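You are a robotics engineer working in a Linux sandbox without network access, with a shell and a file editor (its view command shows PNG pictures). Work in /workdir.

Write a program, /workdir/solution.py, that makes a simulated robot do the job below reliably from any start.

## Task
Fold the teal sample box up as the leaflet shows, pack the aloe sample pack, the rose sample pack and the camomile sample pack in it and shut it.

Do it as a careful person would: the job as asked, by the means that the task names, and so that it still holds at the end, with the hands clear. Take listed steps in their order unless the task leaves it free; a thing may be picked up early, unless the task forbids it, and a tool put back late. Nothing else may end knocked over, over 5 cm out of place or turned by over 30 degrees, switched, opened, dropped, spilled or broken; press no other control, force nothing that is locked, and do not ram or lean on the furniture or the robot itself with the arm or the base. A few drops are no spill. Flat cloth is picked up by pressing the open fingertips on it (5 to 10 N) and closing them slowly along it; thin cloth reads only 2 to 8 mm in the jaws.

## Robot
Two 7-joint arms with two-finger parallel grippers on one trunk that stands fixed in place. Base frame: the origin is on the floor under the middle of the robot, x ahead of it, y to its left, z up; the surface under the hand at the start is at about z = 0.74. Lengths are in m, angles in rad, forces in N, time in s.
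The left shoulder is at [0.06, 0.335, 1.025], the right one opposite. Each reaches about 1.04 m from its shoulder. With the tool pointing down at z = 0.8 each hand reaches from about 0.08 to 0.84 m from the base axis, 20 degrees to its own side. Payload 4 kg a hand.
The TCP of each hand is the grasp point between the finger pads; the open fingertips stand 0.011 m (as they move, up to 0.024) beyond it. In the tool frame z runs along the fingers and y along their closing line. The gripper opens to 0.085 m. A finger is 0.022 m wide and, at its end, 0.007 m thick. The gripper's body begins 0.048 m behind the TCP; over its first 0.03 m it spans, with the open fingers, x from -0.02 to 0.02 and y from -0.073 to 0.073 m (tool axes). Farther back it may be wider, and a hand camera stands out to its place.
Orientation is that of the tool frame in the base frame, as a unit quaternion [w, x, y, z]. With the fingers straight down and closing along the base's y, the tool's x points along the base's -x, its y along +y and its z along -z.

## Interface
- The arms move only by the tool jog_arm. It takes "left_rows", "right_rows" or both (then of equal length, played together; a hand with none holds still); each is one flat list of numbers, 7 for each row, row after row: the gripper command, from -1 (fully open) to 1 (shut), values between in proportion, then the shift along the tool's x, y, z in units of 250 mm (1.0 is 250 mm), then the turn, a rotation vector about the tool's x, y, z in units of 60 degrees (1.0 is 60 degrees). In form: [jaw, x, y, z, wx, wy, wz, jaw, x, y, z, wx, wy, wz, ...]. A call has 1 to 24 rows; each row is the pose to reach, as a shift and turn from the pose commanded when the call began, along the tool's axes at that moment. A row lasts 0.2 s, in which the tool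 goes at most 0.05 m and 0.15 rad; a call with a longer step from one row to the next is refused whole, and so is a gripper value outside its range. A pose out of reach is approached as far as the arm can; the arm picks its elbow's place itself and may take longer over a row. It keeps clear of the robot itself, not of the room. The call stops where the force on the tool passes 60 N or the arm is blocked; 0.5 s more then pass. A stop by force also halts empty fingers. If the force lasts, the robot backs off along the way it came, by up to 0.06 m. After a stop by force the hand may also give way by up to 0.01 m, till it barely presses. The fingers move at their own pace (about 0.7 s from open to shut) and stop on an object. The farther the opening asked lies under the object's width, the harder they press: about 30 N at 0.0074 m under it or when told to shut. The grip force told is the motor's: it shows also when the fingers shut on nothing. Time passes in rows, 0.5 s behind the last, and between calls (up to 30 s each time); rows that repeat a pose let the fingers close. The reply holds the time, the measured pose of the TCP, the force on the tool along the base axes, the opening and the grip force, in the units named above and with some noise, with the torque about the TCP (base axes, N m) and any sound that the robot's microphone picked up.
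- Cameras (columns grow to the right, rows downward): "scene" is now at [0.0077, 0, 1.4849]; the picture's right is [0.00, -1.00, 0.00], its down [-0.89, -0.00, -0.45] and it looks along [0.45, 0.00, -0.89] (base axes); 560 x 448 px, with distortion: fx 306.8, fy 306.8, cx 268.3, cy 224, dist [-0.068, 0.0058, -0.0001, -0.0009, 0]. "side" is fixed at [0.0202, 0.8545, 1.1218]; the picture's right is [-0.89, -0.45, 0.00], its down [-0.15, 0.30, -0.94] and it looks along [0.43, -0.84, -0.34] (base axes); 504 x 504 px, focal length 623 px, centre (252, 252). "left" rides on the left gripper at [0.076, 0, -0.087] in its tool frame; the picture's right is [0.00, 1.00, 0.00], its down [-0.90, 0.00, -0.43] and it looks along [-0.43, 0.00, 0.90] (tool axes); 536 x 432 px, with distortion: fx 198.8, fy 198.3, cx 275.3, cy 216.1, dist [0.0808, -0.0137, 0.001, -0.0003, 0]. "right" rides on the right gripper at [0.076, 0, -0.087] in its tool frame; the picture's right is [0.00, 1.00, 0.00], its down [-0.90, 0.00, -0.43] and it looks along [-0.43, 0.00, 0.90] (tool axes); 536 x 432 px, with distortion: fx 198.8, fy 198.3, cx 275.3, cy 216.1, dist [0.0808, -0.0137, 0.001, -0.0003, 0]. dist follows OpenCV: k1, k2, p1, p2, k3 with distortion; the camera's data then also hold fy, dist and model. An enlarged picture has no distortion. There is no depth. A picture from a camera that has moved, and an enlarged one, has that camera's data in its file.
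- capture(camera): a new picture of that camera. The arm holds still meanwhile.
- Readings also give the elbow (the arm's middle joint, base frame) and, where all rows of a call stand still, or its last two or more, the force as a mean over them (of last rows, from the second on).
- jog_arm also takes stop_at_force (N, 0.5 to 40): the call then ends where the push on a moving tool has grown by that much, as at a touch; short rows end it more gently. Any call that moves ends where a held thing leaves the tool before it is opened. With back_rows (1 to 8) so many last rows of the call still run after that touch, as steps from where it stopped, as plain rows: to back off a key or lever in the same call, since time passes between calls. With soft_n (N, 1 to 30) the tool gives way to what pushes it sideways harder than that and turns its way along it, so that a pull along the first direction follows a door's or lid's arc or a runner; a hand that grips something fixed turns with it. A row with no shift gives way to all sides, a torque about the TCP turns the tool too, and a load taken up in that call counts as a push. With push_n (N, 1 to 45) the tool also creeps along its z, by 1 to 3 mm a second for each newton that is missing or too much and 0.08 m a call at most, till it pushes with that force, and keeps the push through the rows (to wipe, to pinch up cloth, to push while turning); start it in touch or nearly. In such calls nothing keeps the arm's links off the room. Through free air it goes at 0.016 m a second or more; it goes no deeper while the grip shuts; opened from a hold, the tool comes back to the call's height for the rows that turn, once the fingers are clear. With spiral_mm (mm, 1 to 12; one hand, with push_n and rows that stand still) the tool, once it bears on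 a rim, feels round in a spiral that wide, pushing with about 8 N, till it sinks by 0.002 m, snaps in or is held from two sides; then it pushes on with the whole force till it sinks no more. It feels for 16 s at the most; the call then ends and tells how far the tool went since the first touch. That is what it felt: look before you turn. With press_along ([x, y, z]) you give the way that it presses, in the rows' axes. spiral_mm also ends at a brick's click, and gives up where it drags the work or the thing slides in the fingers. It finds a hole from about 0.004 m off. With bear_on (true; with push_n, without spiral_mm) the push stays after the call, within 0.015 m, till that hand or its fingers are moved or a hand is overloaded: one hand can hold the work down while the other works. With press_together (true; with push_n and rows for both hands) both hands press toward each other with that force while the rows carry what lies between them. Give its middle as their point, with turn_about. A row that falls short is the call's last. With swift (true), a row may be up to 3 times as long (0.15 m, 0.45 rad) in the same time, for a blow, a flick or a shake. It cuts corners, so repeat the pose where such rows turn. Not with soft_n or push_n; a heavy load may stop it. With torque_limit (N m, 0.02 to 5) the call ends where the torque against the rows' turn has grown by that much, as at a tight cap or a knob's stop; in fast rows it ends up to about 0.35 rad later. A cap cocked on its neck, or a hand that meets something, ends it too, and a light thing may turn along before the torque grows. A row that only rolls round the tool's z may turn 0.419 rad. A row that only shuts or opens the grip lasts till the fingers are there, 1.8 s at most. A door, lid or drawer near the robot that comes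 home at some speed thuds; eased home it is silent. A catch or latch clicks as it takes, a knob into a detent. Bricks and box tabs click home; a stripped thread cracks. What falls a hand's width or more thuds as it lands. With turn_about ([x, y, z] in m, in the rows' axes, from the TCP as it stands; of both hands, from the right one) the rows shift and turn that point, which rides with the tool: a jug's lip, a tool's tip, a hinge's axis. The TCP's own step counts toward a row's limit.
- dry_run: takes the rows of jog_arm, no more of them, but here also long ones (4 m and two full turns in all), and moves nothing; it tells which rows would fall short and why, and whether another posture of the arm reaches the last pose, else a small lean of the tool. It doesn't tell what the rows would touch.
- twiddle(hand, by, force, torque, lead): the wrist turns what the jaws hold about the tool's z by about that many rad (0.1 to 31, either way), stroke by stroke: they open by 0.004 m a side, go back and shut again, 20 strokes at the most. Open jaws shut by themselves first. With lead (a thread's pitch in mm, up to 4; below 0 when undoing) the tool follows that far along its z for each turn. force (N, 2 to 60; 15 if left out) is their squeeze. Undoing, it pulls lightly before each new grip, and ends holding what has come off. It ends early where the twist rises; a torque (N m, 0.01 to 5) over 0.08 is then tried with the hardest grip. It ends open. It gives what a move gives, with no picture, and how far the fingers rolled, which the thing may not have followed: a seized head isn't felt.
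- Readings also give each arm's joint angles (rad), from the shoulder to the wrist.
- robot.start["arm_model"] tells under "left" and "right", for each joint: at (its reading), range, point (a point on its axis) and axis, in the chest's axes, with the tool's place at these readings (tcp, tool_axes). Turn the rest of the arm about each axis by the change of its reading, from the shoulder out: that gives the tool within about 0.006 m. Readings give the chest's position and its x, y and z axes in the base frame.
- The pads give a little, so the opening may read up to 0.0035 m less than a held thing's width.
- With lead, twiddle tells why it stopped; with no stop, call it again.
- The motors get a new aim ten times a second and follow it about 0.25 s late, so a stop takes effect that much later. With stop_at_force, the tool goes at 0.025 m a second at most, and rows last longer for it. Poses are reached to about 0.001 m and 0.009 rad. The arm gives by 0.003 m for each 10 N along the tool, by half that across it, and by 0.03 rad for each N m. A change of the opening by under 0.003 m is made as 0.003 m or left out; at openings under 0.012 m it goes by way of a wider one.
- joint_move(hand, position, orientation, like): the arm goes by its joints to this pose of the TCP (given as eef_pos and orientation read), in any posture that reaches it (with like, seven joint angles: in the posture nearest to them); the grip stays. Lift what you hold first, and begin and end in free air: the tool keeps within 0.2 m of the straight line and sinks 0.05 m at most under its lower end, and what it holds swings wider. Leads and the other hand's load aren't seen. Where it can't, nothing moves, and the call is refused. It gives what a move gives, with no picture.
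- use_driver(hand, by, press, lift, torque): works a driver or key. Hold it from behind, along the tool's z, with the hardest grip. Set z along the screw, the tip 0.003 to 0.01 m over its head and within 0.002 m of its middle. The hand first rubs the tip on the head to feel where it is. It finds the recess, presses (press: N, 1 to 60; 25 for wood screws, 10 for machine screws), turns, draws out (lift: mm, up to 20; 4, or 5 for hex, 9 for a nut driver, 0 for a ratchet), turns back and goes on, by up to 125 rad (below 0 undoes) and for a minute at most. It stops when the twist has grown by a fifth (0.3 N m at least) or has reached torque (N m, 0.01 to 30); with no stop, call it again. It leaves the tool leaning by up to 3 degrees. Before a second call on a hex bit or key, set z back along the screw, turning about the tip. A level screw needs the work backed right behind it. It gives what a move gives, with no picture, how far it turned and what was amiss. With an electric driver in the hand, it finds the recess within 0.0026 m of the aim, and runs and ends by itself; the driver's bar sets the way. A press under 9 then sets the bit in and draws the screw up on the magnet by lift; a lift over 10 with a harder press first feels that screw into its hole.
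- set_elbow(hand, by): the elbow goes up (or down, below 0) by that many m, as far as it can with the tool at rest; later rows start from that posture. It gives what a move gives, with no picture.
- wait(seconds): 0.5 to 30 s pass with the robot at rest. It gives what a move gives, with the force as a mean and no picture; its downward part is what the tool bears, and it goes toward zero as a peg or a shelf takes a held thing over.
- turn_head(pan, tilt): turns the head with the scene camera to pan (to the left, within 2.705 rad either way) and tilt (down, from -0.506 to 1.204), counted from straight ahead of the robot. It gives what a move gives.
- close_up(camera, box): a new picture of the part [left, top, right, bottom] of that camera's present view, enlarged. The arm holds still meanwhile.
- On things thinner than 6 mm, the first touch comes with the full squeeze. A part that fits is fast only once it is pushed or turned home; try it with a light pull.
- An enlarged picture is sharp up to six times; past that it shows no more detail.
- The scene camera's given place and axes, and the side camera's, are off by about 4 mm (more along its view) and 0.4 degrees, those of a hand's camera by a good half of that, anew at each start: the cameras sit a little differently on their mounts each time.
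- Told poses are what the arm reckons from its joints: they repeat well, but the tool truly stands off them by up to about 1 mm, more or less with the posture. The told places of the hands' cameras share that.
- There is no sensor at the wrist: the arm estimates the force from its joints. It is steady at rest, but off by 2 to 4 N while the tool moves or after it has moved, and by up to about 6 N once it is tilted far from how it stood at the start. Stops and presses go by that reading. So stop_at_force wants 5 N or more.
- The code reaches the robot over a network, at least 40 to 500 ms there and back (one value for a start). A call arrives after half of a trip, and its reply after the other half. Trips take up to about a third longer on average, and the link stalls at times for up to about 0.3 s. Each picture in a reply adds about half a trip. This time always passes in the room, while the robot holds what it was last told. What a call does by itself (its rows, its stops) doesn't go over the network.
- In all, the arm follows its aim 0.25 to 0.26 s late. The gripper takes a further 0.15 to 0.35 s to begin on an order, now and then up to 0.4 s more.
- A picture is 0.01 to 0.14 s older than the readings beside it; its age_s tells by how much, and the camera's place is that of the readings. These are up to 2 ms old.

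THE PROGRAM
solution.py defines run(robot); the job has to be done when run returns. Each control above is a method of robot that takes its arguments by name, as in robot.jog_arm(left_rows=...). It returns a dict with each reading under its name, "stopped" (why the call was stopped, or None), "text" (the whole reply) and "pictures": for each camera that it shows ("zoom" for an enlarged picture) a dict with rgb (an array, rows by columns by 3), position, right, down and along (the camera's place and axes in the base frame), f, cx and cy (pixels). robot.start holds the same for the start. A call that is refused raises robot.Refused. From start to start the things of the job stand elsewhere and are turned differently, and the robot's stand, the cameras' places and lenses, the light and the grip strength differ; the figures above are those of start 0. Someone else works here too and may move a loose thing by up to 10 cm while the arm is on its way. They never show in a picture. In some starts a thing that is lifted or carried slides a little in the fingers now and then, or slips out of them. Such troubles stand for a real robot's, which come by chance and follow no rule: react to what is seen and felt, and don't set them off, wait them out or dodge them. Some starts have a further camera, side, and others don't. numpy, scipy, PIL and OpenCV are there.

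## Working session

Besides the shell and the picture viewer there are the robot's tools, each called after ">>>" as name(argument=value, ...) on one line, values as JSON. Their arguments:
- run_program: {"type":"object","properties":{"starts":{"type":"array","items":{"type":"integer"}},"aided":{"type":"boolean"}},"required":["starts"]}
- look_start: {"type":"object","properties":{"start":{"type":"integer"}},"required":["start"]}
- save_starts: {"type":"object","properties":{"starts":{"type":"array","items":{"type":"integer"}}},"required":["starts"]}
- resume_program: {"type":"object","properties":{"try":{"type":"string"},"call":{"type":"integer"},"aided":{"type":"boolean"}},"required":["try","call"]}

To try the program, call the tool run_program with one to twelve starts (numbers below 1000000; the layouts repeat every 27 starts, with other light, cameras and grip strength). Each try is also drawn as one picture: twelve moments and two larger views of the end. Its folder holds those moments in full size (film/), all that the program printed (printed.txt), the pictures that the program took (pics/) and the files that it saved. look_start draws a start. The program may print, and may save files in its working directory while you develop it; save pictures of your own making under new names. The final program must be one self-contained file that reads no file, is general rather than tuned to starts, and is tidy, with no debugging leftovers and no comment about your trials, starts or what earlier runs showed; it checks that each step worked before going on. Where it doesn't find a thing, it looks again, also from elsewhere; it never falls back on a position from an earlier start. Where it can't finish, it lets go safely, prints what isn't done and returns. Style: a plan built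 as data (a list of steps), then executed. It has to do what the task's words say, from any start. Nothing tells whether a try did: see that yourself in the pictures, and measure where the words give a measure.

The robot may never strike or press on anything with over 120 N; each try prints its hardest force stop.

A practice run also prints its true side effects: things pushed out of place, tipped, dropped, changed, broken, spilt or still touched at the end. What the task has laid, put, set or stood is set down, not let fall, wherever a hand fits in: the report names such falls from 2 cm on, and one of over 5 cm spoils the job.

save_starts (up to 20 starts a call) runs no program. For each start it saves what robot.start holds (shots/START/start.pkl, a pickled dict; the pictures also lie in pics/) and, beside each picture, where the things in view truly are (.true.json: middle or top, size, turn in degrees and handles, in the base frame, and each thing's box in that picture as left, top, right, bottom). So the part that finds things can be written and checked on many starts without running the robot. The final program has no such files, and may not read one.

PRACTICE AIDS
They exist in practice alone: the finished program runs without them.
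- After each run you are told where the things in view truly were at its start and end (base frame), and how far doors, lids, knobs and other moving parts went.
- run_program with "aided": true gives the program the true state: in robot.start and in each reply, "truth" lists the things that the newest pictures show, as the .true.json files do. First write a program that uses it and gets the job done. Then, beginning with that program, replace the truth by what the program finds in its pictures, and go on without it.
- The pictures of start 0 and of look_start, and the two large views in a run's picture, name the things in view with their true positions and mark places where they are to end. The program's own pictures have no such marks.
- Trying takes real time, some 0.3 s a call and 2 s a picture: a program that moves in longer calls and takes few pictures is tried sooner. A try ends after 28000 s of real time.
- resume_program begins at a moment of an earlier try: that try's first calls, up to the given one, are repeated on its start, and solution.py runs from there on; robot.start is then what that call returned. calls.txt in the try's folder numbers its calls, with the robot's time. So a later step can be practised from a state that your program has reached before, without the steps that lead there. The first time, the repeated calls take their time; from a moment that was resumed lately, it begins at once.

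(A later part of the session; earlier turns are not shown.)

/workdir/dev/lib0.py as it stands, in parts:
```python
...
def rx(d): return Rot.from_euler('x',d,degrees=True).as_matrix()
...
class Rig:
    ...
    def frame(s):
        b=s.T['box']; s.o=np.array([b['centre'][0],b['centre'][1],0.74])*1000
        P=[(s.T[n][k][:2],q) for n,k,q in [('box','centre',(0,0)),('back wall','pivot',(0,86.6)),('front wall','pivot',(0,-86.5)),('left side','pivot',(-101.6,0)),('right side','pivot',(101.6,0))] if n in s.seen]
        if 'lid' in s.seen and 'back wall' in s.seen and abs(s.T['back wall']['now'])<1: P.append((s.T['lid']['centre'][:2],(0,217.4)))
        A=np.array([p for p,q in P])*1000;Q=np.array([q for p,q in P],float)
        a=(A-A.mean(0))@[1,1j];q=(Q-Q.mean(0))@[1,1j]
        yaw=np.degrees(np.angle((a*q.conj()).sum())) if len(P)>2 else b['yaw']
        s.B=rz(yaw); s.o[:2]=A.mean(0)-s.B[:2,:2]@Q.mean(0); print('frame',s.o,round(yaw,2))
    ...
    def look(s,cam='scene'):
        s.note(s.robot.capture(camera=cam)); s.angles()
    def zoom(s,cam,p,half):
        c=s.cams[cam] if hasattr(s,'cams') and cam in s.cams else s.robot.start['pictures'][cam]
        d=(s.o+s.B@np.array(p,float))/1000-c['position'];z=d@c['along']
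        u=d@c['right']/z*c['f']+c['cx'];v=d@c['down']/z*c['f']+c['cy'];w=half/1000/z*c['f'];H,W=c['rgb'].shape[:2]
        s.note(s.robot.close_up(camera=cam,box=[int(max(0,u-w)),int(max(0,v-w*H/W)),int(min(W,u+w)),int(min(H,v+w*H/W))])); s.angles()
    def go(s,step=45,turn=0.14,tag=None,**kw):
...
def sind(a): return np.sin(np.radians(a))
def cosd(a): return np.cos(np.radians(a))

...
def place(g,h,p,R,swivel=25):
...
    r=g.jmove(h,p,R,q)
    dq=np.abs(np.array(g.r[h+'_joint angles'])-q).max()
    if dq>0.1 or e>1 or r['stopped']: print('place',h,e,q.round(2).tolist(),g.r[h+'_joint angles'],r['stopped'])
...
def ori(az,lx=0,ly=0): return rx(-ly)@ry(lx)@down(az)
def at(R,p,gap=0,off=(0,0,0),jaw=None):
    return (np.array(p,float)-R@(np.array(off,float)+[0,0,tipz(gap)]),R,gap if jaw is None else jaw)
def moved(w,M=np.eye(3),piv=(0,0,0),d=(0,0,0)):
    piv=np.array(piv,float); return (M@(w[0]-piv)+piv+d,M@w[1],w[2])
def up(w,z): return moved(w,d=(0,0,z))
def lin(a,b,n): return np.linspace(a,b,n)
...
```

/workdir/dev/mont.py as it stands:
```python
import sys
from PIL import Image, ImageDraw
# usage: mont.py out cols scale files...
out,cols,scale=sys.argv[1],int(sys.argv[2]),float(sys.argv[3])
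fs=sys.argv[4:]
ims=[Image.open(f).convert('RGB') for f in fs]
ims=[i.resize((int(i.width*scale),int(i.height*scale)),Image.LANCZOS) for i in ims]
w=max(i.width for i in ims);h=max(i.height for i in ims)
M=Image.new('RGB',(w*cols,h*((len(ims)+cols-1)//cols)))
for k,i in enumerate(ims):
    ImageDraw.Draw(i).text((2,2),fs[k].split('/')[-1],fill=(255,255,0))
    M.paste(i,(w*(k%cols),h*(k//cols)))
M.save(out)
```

View /workdir/pics/m.png

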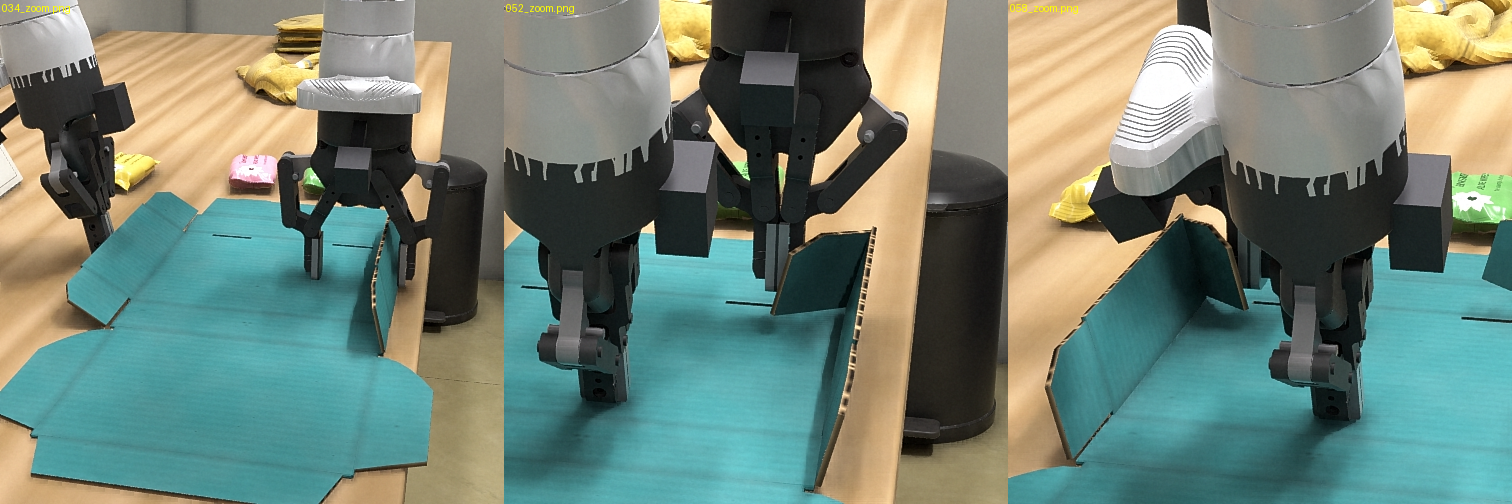

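```bash
cd /workdir && ls && cat dev/lib0.py
```

```text
dev
pics
runs
shots
solution.py
start0
import numpy as np
from scipy.spatial.transform import Rotation as Rot
np.set_printoptions(precision=1,suppress=True,linewidth=200)
HANDS=("left","right")
def rz(d): return Rot.from_euler('z',d,degrees=True).as_matrix()
def rx(d): return Rot.from_euler('x',d,degrees=True).as_matrix()
def ry(d): return Rot.from_euler('y',d,degrees=True).as_matrix()
def down(az): return rz(az)@np.diag([1.,-1,-1])
def jawcmd(mm): return float(np.clip(1-2*mm/85,-1,1))
class Rig:
    def __init__(s,robot):
        s.robot=robot; s.r=dict(robot.start); s.T={}; s.cams={}; s.note(robot.start)
        if 'arm_model' not in robot.start or robot.start.get('clock',1)>0: s.note(robot.wait(seconds=0.5)); s.note(robot.capture(camera='side')); s.note(robot.capture(camera='scene'))
        s.cmd={h:s.meas(h) for h in HANDS}; s.gap={h:(85 if s.r[h+'_finger_gap']>0.08 else 0 if s.r[h+'_finger_gap']<0.004 else s.r[h+'_finger_gap']*1000) for h in HANDS}
        s.o=np.zeros(3); s.B=np.eye(3)
    def note(s,r):
        s.r.update(r)
        s.seen=[]; s.cams.update(r.get('pictures') or {})
        for t in r.get('truth') or []:
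            n=t['name'].replace('teal sample box','').strip() or 'box'; s.T[n]=t; s.seen.append(n)
        return r
    def frame(s):
        b=s.T['box']; s.o=np.array([b['centre'][0],b['centre'][1],0.74])*1000
        P=[(s.T[n][k][:2],q) for n,k,q in [('box','centre',(0,0)),('back wall','pivot',(0,86.6)),('front wall','pivot',(0,-86.5)),('left side','pivot',(-101.6,0)),('right side','pivot',(101.6,0))] if n in s.seen]
        if 'lid' in s.seen and 'back wall' in s.seen and abs(s.T['back wall']['now'])<1: P.append((s.T['lid']['centre'][:2],(0,217.4)))
        A=np.array([p for p,q in P])*1000;Q=np.array([q for p,q in P],float)
        a=(A-A.mean(0))@[1,1j];q=(Q-Q.mean(0))@[1,1j]
        yaw=np.degrees(np.angle((a*q.conj()).sum())) if len(P)>2 else b['yaw']
        s.B=rz(yaw); s.o[:2]=A.mean(0)-s.B[:2,:2]@Q.mean(0); print('frame',s.o,round(yaw,2))
    def meas(s,h):
        w,x,y,z=s.r[h+'_orientation']
        return np.array(s.r[h+'_eef_pos'])*1000,Rot.from_quat([x,y,z,w]).as_matrix()
    def loc(s,h): return s.B.T@(s.meas(h)[0]-s.o)
    def force(s,h): return s.B.T@np.array(s.r[h+'_ft_force'])
    def show(s,tag=''):
        print(tag,'t',s.r['clock'],'|',' | '.join(f"{h[0]} {s.loc(h)} F{s.force(h)} g{s.r[h+'_finger_gap']*1000:.1f}" for h in HANDS),s.r.get('stopped') or '')
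    def angles(s): print('   ',{n:round(s.T[n]['now']) for n in s.seen if 'now' in s.T[n] and abs(s.T[n]['now'])>1.5},*((s.B.T@(np.array(s.T['box']['centre'])*1000-s.o),s.T['box']['yaw'],s.T['box']['tilt']) if 'box' in s.seen else ()))
    def look(s,cam='scene'):
        s.note(s.robot.capture(camera=cam)); s.angles()
    def zoom(s,cam,p,half):
        c=s.cams[cam] if hasattr(s,'cams') and cam in s.cams else s.robot.start['pictures'][cam]
        d=(s.o+s.B@np.array(p,float))/1000-c['position'];z=d@c['along']
        u=d@c['right']/z*c['f']+c['cx'];v=d@c['down']/z*c['f']+c['cy'];w=half/1000/z*c['f'];H,W=c['rgb'].shape[:2]
        s.note(s.robot.close_up(camera=cam,box=[int(max(0,u-w)),int(max(0,v-w*H/W)),int(min(W,u+w)),int(min(H,v+w*H/W))])); s.angles()
    def go(s,step=45,turn=0.14,tag=None,**kw):
        ways={h:kw.pop(h) for h in HANDS if h in kw}
        n=max(len(w) for w in ways.values()); tr={h:[] for h in ways}; cur={h:(*s.cmd[h],s.gap[h]) for h in ways}
        for i in range(n):
            nx={}
            for h,w in ways.items():
                p,R,g=w[min(i,len(w)-1)]; nx[h]=(s.o+s.B@np.array(p,float),s.B@R,g)
            rv={h:Rot.from_matrix(cur[h][1].T@nx[h][1]).as_rotvec() for h in ways}
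            m=int(np.ceil(max([1e-6]+[max(np.linalg.norm(nx[h][0]-cur[h][0])/step,np.linalg.norm(rv[h])/turn) for h in ways])))
            for h in ways:
                for k in range(1,m+1):
                    tr[h].append((cur[h][0]+(nx[h][0]-cur[h][0])*k/m,cur[h][1]@Rot.from_rotvec(rv[h]*k/m).as_matrix(),nx[h][2]))
            cur=nx
        N=len(next(iter(tr.values())))
        for a in range(0,N,20):
            args={}
            for h in ways:
                p0,R0=s.cmd[h];rows=[]
                for p,R,g in tr[h][a:a+20]:
                    rows+=[jawcmd(g),*(R0.T@(p-p0)/250),*(Rot.from_matrix(R0.T@R).as_rotvec()/np.radians(60))]
                args[h+'_rows']=[float(x) for x in rows]; s.cmd[h]=(p,R); s.gap[h]=g
            r=s.note(s.robot.jog_arm(**args,**kw))
            ex=[l for l in r['text'].split('\n') if not l.startswith(('clock','left_','right_','left joints','right joints','chest','head'))]
            if ex: print('   >>',ex)
            if r['stopped']:
                for h in ways: s.cmd[h]=s.meas(h)
                break
        if tag is not None or r['stopped']: s.show(tag)
        return r
    def jmove(s,h,p,R,like=None):
        x,y,z,w=Rot.from_matrix(s.B@R).as_quat()
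        kw={} if like is None else {'like':[float(v) for v in like]}
        r=s.note(s.robot.joint_move(hand=h,position=((s.o+s.B@np.array(p,float))/1000).tolist(),orientation=[w,x,y,z],**kw))
        s.cmd[h]=s.meas(h); return r
def tipz(gap):
    y=gap/2+6.6+0.9-13.2
    return np.sqrt(57.5**2-y*y)-np.sqrt(57.5**2-5.7**2)+23.8
def sind(a): return np.sin(np.radians(a))
def cosd(a): return np.cos(np.radians(a))

class Arm:
    def __init__(s,start,h):
        m=start['arm_model'][h]; s.at=np.array(m['at']); s.lim=np.array(m['range']); s.pt=np.array(m['point'])*1000; s.ax=np.array(m['axis']); s.ax/=np.linalg.norm(s.ax,axis=1)[:,None]
        s.tcp=np.array(m['tcp'])*1000; s.R=np.array(m['tool_axes']).T; s.base=np.array(start['chest position'])*1000; s.side=1 if h=='left' else -1
    def fk(s,q):
        Rs=Rot.from_rotvec(s.ax*(np.array(q)-s.at)[:,None]).as_matrix(); R=np.eye(3); t=s.base.copy(); P=[];A=[]
        for i in range(7):
            P.append(R@s.pt[i]+t);A.append(R@s.ax[i]); R=R@Rs[i]; t=P[-1]-R@s.pt[i]
        return R@s.tcp+t,R@s.R,np.array(P),np.array(A)
    def ik(s,p,R,q0,swivel=25):
        q=np.array(q0,float)
        for it in range(80):
            t,Rt,P,A=s.fk(q); w=p-R[:,2]*np.linalg.norm(t-P[5]); d=w-P[1]; d/=np.linalg.norm(d)
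            n=np.cross([0,0,1],d); n/=np.linalg.norm(n); up=np.cross(d,n); n=n*s.side*cosd(swivel)-up*sind(swivel)
            e=np.r_[p-t,300*Rot.from_matrix(R@Rt.T).as_rotvec(),-(P[3]-P[1])@n]
            J=np.vstack([np.cross(A,t-P).T,300*A.T,np.r_[np.cross(A[:3],P[3]-P[:3])@n,0,0,0,0]])
            dq=np.linalg.solve(J.T@J+200*np.eye(7),J.T@e); q+=dq/max(1,np.abs(dq).max()/0.3)
            if np.abs(e).max()<0.3: break
        q=(q+np.pi)%(2*np.pi)-np.pi
        return q,np.abs(e[:6]).max()
def place(g,h,p,R,swivel=25):
    if not hasattr(g,'arms'): g.arms={k:Arm(MODEL,k) for k in HANDS}
    q,e=g.arms[h].ik(g.o+g.B@np.array(p,float),g.B@R,[0.2,0.8,-0.6,1.5,0.5,1.0,0],swivel)
    r=g.jmove(h,p,R,q)
    dq=np.abs(np.array(g.r[h+'_joint angles'])-q).max()
    if dq>0.1 or e>1 or r['stopped']: print('place',h,e,q.round(2).tolist(),g.r[h+'_joint angles'],r['stopped'])
MODEL={'arm_model': {'left': {'at': [0.06475, 0.3084, -0.54297, 1.44618, 0.15917, 1.43047, 2.5323], 'range': [[-3.05433, 3.05433], [-2.19911, 2.19911], [-3.05433, 3.05433], [0.03491, 2.53073], [-3.05433, 3.05433], [-2.04204, 2.04204], [-3.05433, 3.05433]], 'point': [[0.06, 0.33, -0.1284], [0.0603, 0.3354, 0.0], [0.1245, 0.3376, 0.2005], [0.1847, 0.3282, 0.4019], [0.3505, 0.2049, 0.3739], [0.4365, 0.1447, 0.3591], [0.4364, 0.1446, 0.1916]], 'axis': [[0.0, 0.0, -1.0], [0.0648, 0.9979, 0.0], [0.3029, -0.0197, 0.9528], [0.5468, 0.8225, -0.1569], [0.8122, -0.5665, -0.1394], [0.5721, 0.8202, 0.0001], [0.0004, -0.0002, -1.0]], 'slides': [False, False, False, False, False, False, False], 'tcp': [0.4365, 0.1445, 0.0496], 'tool_axes': [[-1.0, -0.0003, -0.0004], [-0.0003, 1.0, -0.0002], [0.0004, -0.0002, -1.0]]}, 'right': {'at': [0.73007, 0.48974, 1.25035, 1.5235, -0.46688, 1.46259, -2.6049], 'range': [[-3.05433, 3.05433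], [-2.19911, 2.19911], [-3.05433, 3.05433], [0.03491, 2.53073], [-3.05433, 3.05433], [-2.04204, 2.04204], [-3.05433, 3.05433]], 'point': [[0.06, -0.33, -0.1284], [0.0636, -0.334, 0.0], [0.1416, -0.2728, 0.1857], [0.2179, -0.2017, 0.3685], [0.3989, -0.3022, 0.3435], [0.4897, -0.3557, 0.3322], [0.4901, -0.3555, 0.1648]], 'axis': [[0.0, 0.0, 1.0], [-0.667, 0.7451, 0.0], [-0.3504, -0.3137, -0.8825], [0.4139, 0.7934, -0.4464], [-0.8558, 0.5063, 0.1063], [0.5093, 0.8606, 0.0012], [-0.002, -0.0002, 1.0]], 'slides': [False, False, False, False, False, False, False], 'tcp': [0.4904, -0.3554, 0.0227], 'tool_axes': [[-1.0, -0.0024, -0.002], [-0.0024, 1.0, 0.0002], [0.002, 0.0002, -1.0]]}}, 'chest position': [-0.0001, 0.0001, 1.0248]}
def ori(az,lx=0,ly=0): return rx(-ly)@ry(lx)@down(az)
def at(R,p,gap=0,off=(0,0,0),jaw=None):
    return (np.array(p,float)-R@(np.array(off,float)+[0,0,tipz(gap)]),R,gap if jaw is None else jaw)
def moved(w,M=np.eye(3),piv=(0,0,0),d=(0,0,0)):
    piv=np.array(piv,float); return (M@(w[0]-piv)+piv+d,M@w[1],w[2])
def up(w,z): return moved(w,d=(0,0,z))
def lin(a,b,n): return np.linspace(a,b,n)
def hold(g,h,R,x,y,press=13,z=3):
    zz=z+abs(R[2,0])*11+abs(R[2,1])*7
    g.go(**{h:[at(R,(x,y,90)),at(R,(x,y,zz+6))]}); g.go(**{h:[at(R,(x,y,zz-press))]},step=6,tag='hold')
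def cur(g,h): return (g.B.T@(g.cmd[h][0]-g.o),g.B.T@g.cmd[h][1],g.gap[h])
```

```bash
cd /workdir && cat dev/s1.py && cat dev/e1.py && cat dev/last.sh && ls dev runs pics
```

```text
def s_push(g):
    R=ori(0)
    place(g,'left',(170,75,200),R); place(g,'right',(-150,-150,200),ori(90))
    g.go(left=[at(R,(170,75,10),85),at(R,(170,75,0.3),85)]); g.go(left=[at(R,(161.5-62,75,0.3),85)],step=8,tag='pushed')
    g.go(left=[at(R,(105,75,3),85),at(R,(105,75,150),0)]); g.look(); g.frame()
def s_near(g):
    hold(g,'left',ori(0,10,10),60,0)
    def W(x,z,lean,gap): return at(ori(90,-lean),(x,0,z),gap,(0,-gap/2,0))
    g.go(right=[W(-153,100,15,85),W(-153,10,15,85)]); g.go(right=[W(-153,-15,15,85)],step=10)
    g.go(right=[W(-101.6-49*cosd(a)+4+5,49*sind(a)-15,15,85) for a in lin(0,50,11)],step=5,tag='50'); g.look()
    def P(A,r=36): return W(-101.6-r*cosd(A)-1.5*sind(A),1.5+r*sind(A)-1.5*cosd(A),0,26)
    g.go(right=[W(-112,28,5,45),W(-103,33,0,26)]+[P(a) for a in lin(100,150,6)]+[P(150)]*10,step=6,tag='over'); g.look()
    g.go(right=[P(a) for a in lin(150,90,4)]+[W(-120,36,0,36)],step=10); g.look(); g.frame()
def s_far(g):
    G=at(ori(90,-5,-10),(-102.5,0,12),3,jaw=0)
    g.go(right=[(G[0],G[1],30),G,G,G],step=10,tag='grip')
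    RL=ori(0,15)
    def W(x,z,R=RL): return at(R,(x,0,z),0,(-11,0,0))
    g.go(left=[up(cur(g,'left'),50),W(165,40),W(165,8)])
    g.go(right=[moved(G,rx(-a),(0,300,0)) for a in lin(0,8,5)],tag='lift'); 
    g.go(left=[W(142,8)],step=5,tag='touch')
    g.go(right=[moved(G,rx(-a),(0,300,0)) for a in lin(8,0,9)],left=[W(x,8) for x in lin(142,140,9)],tag='lower')
    def H(gap,z): return at(ori(90),(-103.5,0,z),gap,(0,-gap/2,0))
    g.go(right=[H(gp,14) for gp in lin(8,60,14)]+[H(60,14)],tag='opened'); g.look()
    g.go(left=[W(136,8)],tag='pre')
    g.go(right=[H(60,z) for z in lin(14,-12,8)],left=[W(x,8) for x in lin(136,128,8)],tag='press'); g.zoom('side',(0,50,40),200)
    g.go(left=[W(101.6+49*cosd(a)-15,49*sind(a)-16) for a in lin(30,55,6)],step=3,tag='55'); g.look()
    def P(A,r=36): return W(98+r*cosd(A)+1.5*sind(A),1.5+r*sind(A)-1.5*cosd(A),ori(0))
    g.go(left=[P(90,30)]+[P(a) for a in lin(100,150,6)]+[P(150)]*10,step=6,tag='over'); g.look()
    g.go(left=[P(a) for a in lin(150,90,4)]+[W(120,40),W(120,150)],step=15)
    g.go(right=[H(60,14),moved(H(60,14),d=(-15,0,0)),moved(H(60,100),d=(-15,0,0))]); g.look(); g.frame()
def ear(g,h,R,sx,sy,A=150,r=42,z=22):
    def E(a):
        n=np.array([-sx*cosd(a),-sy*sind(a),0]); d=np.array([-sx*sind(a),sy*cosd(a),0])
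        ext=abs(n@R[:,0])*11+abs(n@R[:,1])*11
        return at(R,np.array([sx*103,sy*83.2,z])+r*d-n*(1.5+ext),0)
    g.go(**{h:[up(E(-20),70),E(-20)]})
    g.go(**{h:[E(a) for a in lin(-20,A,18)]+[E(A)]*2},tag='ear'); g.zoom('side',(sx*60,sy*60,40),130)
    g.go(**{h:[E(a) for a in lin(A,50,8)]+[up(E(50),70)]}); g.look()
def s_fears(g):
    g.go(right=[up(cur(g,'right'),30),((-100,-120,150),ori(90),0)])
    hold(g,'left',ori(0,0,25),0,60,8)
    ear(g,'right',ori(90),-1,-1); ear(g,'right',ori(90),1,-1)
    g.go(left=[up(cur(g,'left'),100)]); g.look(); g.frame()
def run(robot):
    g=Rig(robot); g.frame()
    s_push(g); s_near(g); s_far(g); s_fears(g)
#!/bin/bash
# montage of zoom pictures of the latest run: last.sh cols scale [sed range]
d=$(ls -d /workdir/runs/* | tail -1); echo $d; date; tail -1 $d/calls.txt
python3 /workdir/dev/mont.py /workdir/pics/m.png $1 $2 $(ls $d/pics/*zoom.png | sed -n "${3:-p}")
dev:
e1.py
geo0.py
last.sh
lib0.py
mont.py
rect.py
s1.py

pics:
all0.png
all1.png
all2.png
m.png
m2.png
rect.png

runs:
003_start7
004_start26
005_start26
006_start26
007_start26
008_start26
009_start26
010_start26
011_start26
012_start26
013_start26
```

```bash
cd /workdir && ls runs/013_start26 runs/013_start26/pics runs/013_start26/film && tail -60 runs/013_start26/printed.txt
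```

```text
runs/013_start26:
calls.txt
film
film.png
pics
printed.txt
solution.py

runs/013_start26/film:
00_0s.png
01_16s.png
02_23s.png
03_42s.png
04_47s.png
05_58s.png
06_70s.png
07_78s.png
08_83s.png
09_100s.png
10_111s.png
11_113s.png

runs/013_start26/pics:
000_left.json
000_left.png
000_right.json
000_right.png
000_scene.json
000_scene.png
000_side.json
000_side.png
009_scene.json
009_scene.png
016_scene.json
016_scene.png
020_scene.json
020_scene.png
022_scene.json
022_scene.png
031_scene.json
031_scene.png
034_zoom.json
034_zoom.png
037_scene.json
037_scene.png
041_scene.json
041_scene.png
044_scene.json
044_scene.png
052_zoom.json
052_zoom.png
054_scene.json
054_scene.png
058_zoom.json
058_zoom.png
060_scene.json
060_scene.png
062_scene.json
062_scene.png
frame [483.7 105.1 740. ] 1.57
pushed t 21.0 | l [98.4 75.3 11.2] F[0.2 0.3 0.1] g85.2 | r [-150.2 -149.9  199.4] F[ 0.1 -0.7 -0.1] g85.2 
    {} [-63.6   1.7   2. ] 1.0 0
frame [420.2 105.2 740. ] 0.61
hold t 27.2 | l [64.4  4.2 27.7] F[-4.5  2.3 23.5] g0.0 | r [ -84.6 -153.3  199.6] F[-0.  -1.  -0.4] g85.2 
50 t 34.8 | l [69.8  3.1 27.6] F[ 3.2  0.4 20.1] g0.0 | r [-87.1   0.6  43.2] F[-5.1 -1.  -0.7] g85.2 
    {'left side': 48} [ 5.8 -1.2  1. ] 0.0 0
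over t 42.0 | l [69.9  3.1 27.6] F[ 3.4  0.5 20.1] g0.0 | r [-57.8   0.6  48.8] F[-2.2 -0.8  8.4] g26.4 
    {'left side': 137, 'left back ear': -5, 'left front ear': -5} [ 5.8 -1.2  1. ] 0.0 0
    {'left side': 78} [ 5.8 -1.2  1. ] 0.0 0
frame [426.4 104.4 740. ] 0.34
grip t 49.9 | l [63.6  4.1 27.6] F[ 3.   0.4 20.2] g0.0 | r [-105.1   -4.2   35.7] F[-1.6  0.2  1.9] g3.2 
lift t 54.0 | l [181.8   0.   27.9] F[0.  0.6 0.8] g0.0 | r [-104.5    3.9   78.3] F[-0.5 -1.  -1.2] g3.2 
touch t 55.8 | l [160.4   1.   29. ] F[ 4.2 -0.6 -1.1] g0.0 | r [-106.5    4.7   78. ] F[-4.7 -1.6  0.1] g2.8 
lower t 58.5 | l [159.2   0.2  28.8] F[5.1 0.8 0.4] g0.0 | r [-107.6   -3.4   36. ] F[-3.1  0.   1.5] g3.2 
opened t 62.5 | l [158.8   0.4  28.6] F[ 5.2 -0.1  0.2] g0.0 | r [-75.2   0.4  33. ] F[-6.1 -0.1 -0.5] g60.8 
    {'left side': 97} [-3.4 -0.4 13. ] 0.0 5
pre t 64.0 | l [156.4   0.5  29.2] F[ 7.2 -0.5 -0.1] g0.0 | r [-76.2   0.4  32.9] F[-7.1 -0.8 -0.3] g61.2 
press t 67.0 | l [149.6   1.4  29.9] F[ 9.8  1.1 -0.6] g0.0 | r [-77.4   2.2  20.5] F[-11.3  -6.3  27. ] g63.6 
    {'left side': 104, 'right side': 31} [-6.4  0.6  1. ] 0.0 0
55 t 70.5 | l [134.5   1.4  45.3] F[6.  1.5 0.4] g0.0 | r [-77.4   2.3  20.5] F[-11.2  -6.3  26.8] g63.6 
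    {'left side': 103, 'right side': 58} [-6.4  0.6  1. ] 0.0 0
over t 77.8 | l [81.5  0.3 49.9] F[3.5 0.3 7.6] g0.0 | r [-77.1   2.7  20.4] F[-10.6  -5.3  26.2] g63.6 
    {'left side': 101, 'right side': 138, 'right back ear': -7, 'right front ear': -7} [-6.4  0.6  1. ] 0.0 0
   >> ['stopped in row 2 (right hand): the held thing left the tool; the commanded pose is now the measured one']
None t 83.0 | l [136.9   0.2 170.3] F[ 0.6 -0.3  0.3] g0.0 | r [-83.2  -0.2  33.1] F[ 0.2 -1.3  0.7] g59.6 stopped in row 2 (right hand): the held thing left the tool; the commanded pose is now the measured one
    {'left side': 78, 'right side': 78} [ 3.6 -0.4  2. ] 0.0 0
frame [430.2 104.4 740. ] 0.44
hold t 89.6 | l [ 0.6 69.9 25.4] F[-0.3 -1.7 13. ] g0.0 | r [ -99.8 -120.1  149.6] F[-0.8  0.3  0.4] g0.0 
ear t 96.1 | l [ 0.7 69.9 25.4] F[-0.2 -1.6 13.1] g0.0 | r [-67.7 -55.5  45.7] F[ 0.1 -1.3  0.8] g0.0 
    {'left front ear': 142, 'left side': 76, 'right side': 78} [-0.2 -0.4  1. ] 0.0 0
    {'left front ear': 76, 'right side': 78, 'left side': 75} [-0.2 -0.4  1. ] 0.0 0
ear t 107.1 | l [ 0.7 69.9 25.3] F[-0.4 -1.5 14.9] g0.0 | r [ 67.5 -55.3  45.4] F[-0.1  0.3 -0.2] g0.0 
    {'right front ear': 142, 'right side': 74, 'left side': 75, 'left front ear': 76} [-0.2 -0.4  1. ] 0.0 0
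    {'right front ear': 76, 'right side': 74, 'left side': 75, 'left front ear': 76} [-0.2 -0.4  1. ] 0.0 0
    {'right front ear': 76, 'right side': 74, 'left side': 75, 'left front ear': 76} [-0.2 -0.4  2. ] 0.0 0
frame [429.6 104.4 740. ] 0.23
```

View /workdir/start0/pics/000_scene.png

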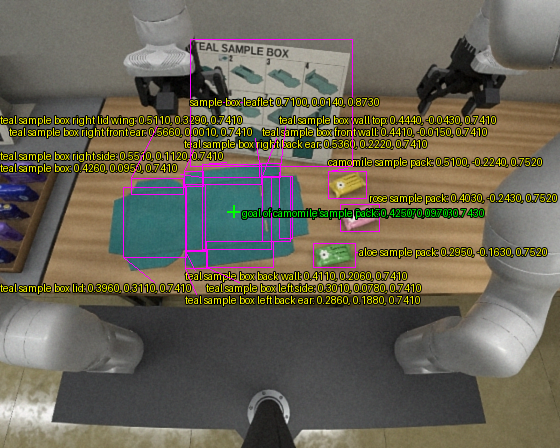

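View /workdir/runs/013_start26/film.png

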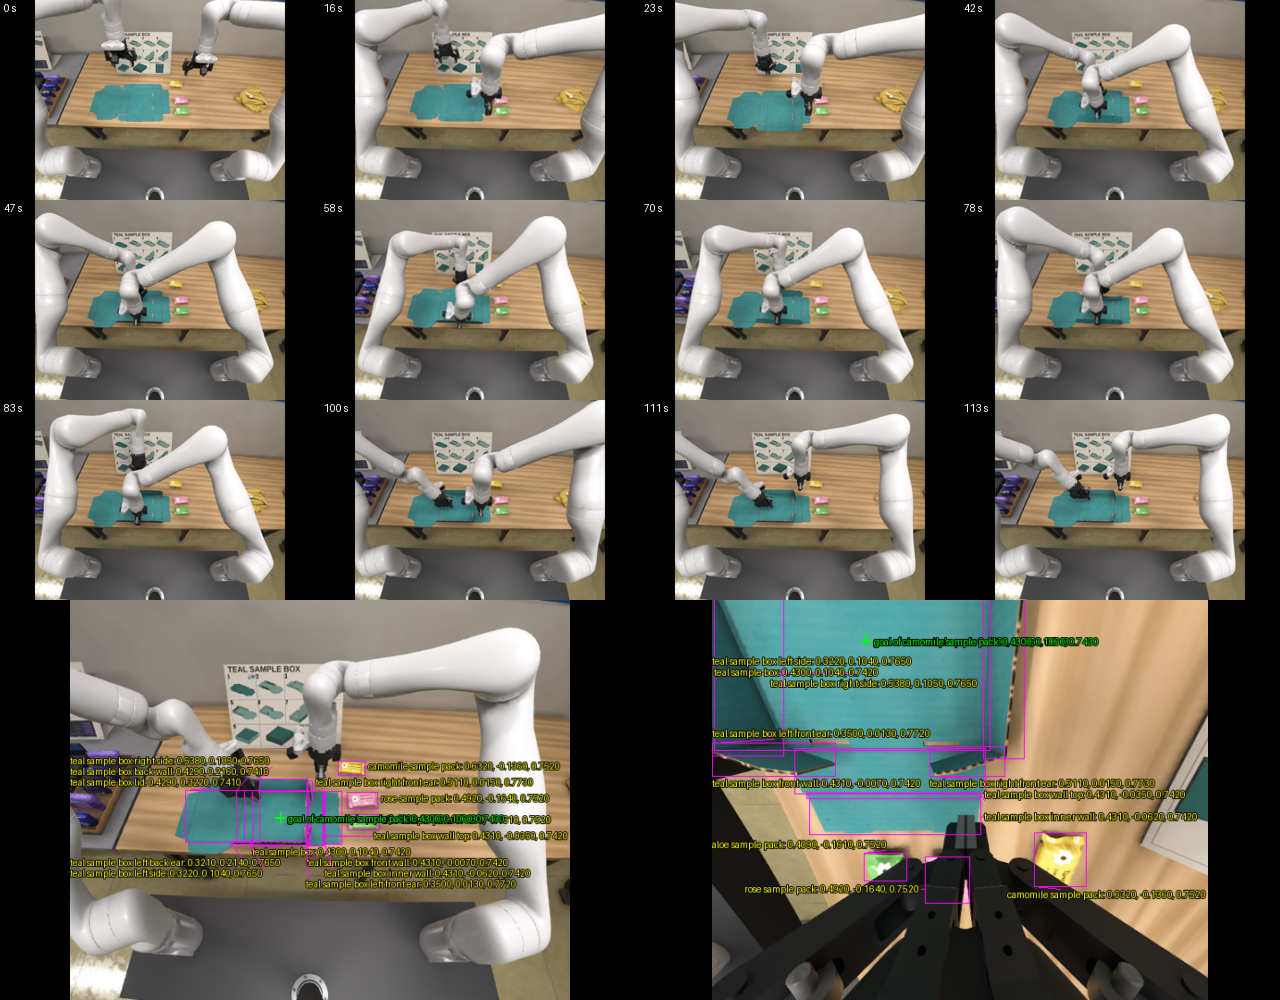

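```bash
cd /workdir && python3 -c "
import json
for t in json.load(open('shots/26/pics/000_scene.true.json')): print(t)
" | cut -c1-420; ls shots/26 shots/26/pics
```

```text
time_s
things
shots/26:
pics
start.pkl

shots/26/pics:
000_left.json
000_left.png
000_left.true.json
000_right.json
000_right.png
000_right.true.json
000_scene.json
000_scene.png
000_scene.true.json
000_side.json
000_side.png
000_side.true.json
```

```bash
cd /workdir && python3 -c "
import json
for t in json.load(open('shots/26/pics/000_scene.true.json'))['things']: print(t)
" | cut -c1-380
```

```text
{'name': 'teal sample box', 'centre': [0.484, 0.105, 0.741], 'size': [0.203, 0.173, 0.003], 'yaw': 2.0, 'tilt': 0, 'foot_top_z': [0.74, 0.743], 'box': [207, 199, 266, 256]}
{'name': 'aloe sample pack', 'centre': [0.409, -0.161, 0.752], 'size': [0.1, 0.024, 0.052], 'yaw': -88.0, 'tilt': 90, 'foot_top_z': [0.74, 0.764], 'box': [311, 240, 346, 257]}
{'name': 'teal sample box inside', 'top': [0.484, 0.107, 0.743], 'size': [0.176, 0.136], 'yaw': 2.0}
{'name': 'rose sample pack', 'centre': [0.492, -0.164, 0.752], 'size': [0.1, 0.024, 0.052], 'yaw': -82.0, 'tilt': 90, 'foot_top_z': [0.74, 0.764], 'box': [310, 215, 344, 233]}
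{'name': 'camomile sample pack', 'centre': [0.632, -0.136, 0.752], 'size': [0.1, 0.024, 0.052], 'yaw': -95.0, 'tilt': 90, 'foot_top_z': [0.74, 0.764], 'box': [300, 180, 330, 196]}
{'name': 'teal sample box inner wall', 'centre': [0.488, -0.061, 0.741], 'handles': [[0.489, -0.078, 0.741]], 'moves': 'turns', 'axis': [-1.0, -0.03, 0.0], 'pivot': [0.488, -0.037, 0.741], 'now': -0.0, 'shut_open': [90.0, 0.0], 'box': [284, 200, 303, 255]}
{'name': 'teal sample box wall top', 'centre': [0.488, -0.034, 0.741], 'moves': 'turns', 'axis': [-1.0, -0.03, 0.0], 'pivot': [0.487, -0.03, 0.741], 'now': -0.0, 'shut_open': [90.0, 0.0], 'box': [282, 200, 286, 255]}
{'name': 'teal sample box back wall', 'centre': [0.481, 0.216, 0.741], 'moves': 'turns', 'axis': [1.0, 0.03, 0.0], 'pivot': [0.481, 0.192, 0.741], 'now': -0.0, 'shut_open': [90.0, 0.0], 'box': [189, 199, 213, 256]}
{'name': 'teal sample box right back ear', 'centre': [0.606, 0.219, 0.741], 'handles': [[0.602, 0.24, 0.741]], 'moves': 'turns', 'axis': [1.0, 0.03, 0.0], 'pivot': [0.608, 0.192, 0.741], 'now': 0.0, 'shut_open': [90.0, 0.0], 'box': [197, 188, 215, 199]}
{'name': 'teal sample box front wall', 'centre': [0.487, -0.006, 0.741], 'moves': 'turns', 'axis': [-1.0, -0.03, 0.0], 'pivot': [0.486, 0.019, 0.741], 'now': -0.0, 'shut_open': [90.0, 0.0], 'box': [266, 199, 284, 257]}
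{'name': 'teal sample box right side', 'centre': [0.61, 0.109, 0.741], 'moves': 'turns', 'axis': [0.03, -1.0, 0.0], 'pivot': [0.585, 0.108, 0.741], 'now': 0.0, 'shut_open': [90.0, 0.0], 'box': [214, 188, 265, 199]}
{'name': 'teal sample box lid', 'centre': [0.478, 0.322, 0.741], 'moves': 'turns', 'axis': [1.0, 0.03, 0.0], 'pivot': [0.48, 0.241, 0.741], 'now': 0.0, 'shut_open': [90.0, 0.0], 'box': [134, 200, 198, 255]}
{'name': 'teal sample box right front ear', 'centre': [0.613, -0.004, 0.741], 'handles': [[0.609, -0.027, 0.741]], 'moves': 'turns', 'axis': [-1.0, -0.03, 0.0], 'pivot': [0.613, 0.025, 0.741], 'now': -0.0, 'shut_open': [90.0, 0.0], 'box': [265, 188, 284, 199]}
{'name': 'teal sample box left back ear', 'centre': [0.355, 0.212, 0.741], 'handles': [[0.364, 0.234, 0.741]], 'moves': 'turns', 'axis': [1.0, 0.03, 0.0], 'pivot': [0.355, 0.185, 0.741], 'now': 0.0, 'shut_open': [90.0, 0.0], 'box': [186, 257, 208, 271]}
{'name': 'teal sample box right lid wing', 'centre': [0.593, 0.329, 0.741], 'handles': [[0.607, 0.34, 0.741]], 'moves': 'turns', 'axis': [0.03, -1.0, 0.0], 'pivot': [0.575, 0.325, 0.741], 'now': 0.0, 'shut_open': [90.0, 0.0], 'box': [150, 191, 196, 201]}
{'name': 'teal sample box left side', 'centre': [0.358, 0.102, 0.741], 'moves': 'turns', 'axis': [-0.03, 1.0, 0.0], 'pivot': [0.382, 0.102, 0.741], 'now': 0.0, 'shut_open': [90.0, 0.0], 'box': [206, 256, 266, 273]}
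```

```bash
cd /workdir && cat > dev/e1.py <<'EOF'
def chain(h1,h2,h3,r):
    a=np.cumsum([h1,h2,h3]); L=np.array([48.9,6.8,r])
    return -86.4-(L*cosd(a)).sum(), 1.5+(L*sind(a)).sum()
def s_front(g):
    RL=ori(-90,0,30); RR=ori(90,0,-40); X=-20
    G=at(RL,(-101.6,-20,16),3,jaw=0)
    place(g,'left',up(G,100)[0],RL)
    g.go(left=[(up(G,60)[0],RL,45),(G[0],RL,45)],step=20); g.go(left=[G,G,G],tag='grip')
    D=np.array([25,45,0.])
    def L(a,d): return moved(G,rx(-a),(0,339,0),D*d)
    g.go(left=[L(3,0),L(3,1)],step=10,tag='moved'); g.o=g.o+g.B@D; g.look()
    def F(y,z,s): return at(RR,(X,y,z),0,(11,0,-s))
    g.go(right=[F(-200,100,0),F(-200,17,0)]); g.go(right=[F(-184,17,0)],step=6,tag='under'); g.zoom('side',(0,-100,40),160)
    ws=[F(*chain(a,a*.6,a*.55,47),15) for a in lin(12,36,8)]
    g.go(left=[L(a,0) for a in lin(3,-0.3,8)],right=[F(-189,27,15)]*3+ws,tag='curl'); g.zoom('side',(0,-100,40),160)
    def Q(a,r=36): return F(-86.4-r*cosd(a)-1.5*sind(a),1.5+r*sind(a)-1.5*cosd(a),0)
    g.go(right=[F(-134,36,0),Q(40)],step=8,tag='slid'); g.zoom('side',(0,-100,40),160)
    g.go(right=[Q(a) for a in lin(40,98,12)],tag='up'); g.zoom('side',(0,-100,40),160)
    g.go(right=[Q(a) for a in lin(98,45,5)]+[F(-160,40,0),F(-190,150,0)],step=20,tag='off'); g.zoom('side',(0,-100,40),160)
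def run(robot):
    g=Rig(robot); g.frame()
    s_front(g)
EOF
cat dev/lib0.py dev/s1.py dev/e1.py > solution.py
```

```text
(no output)
```

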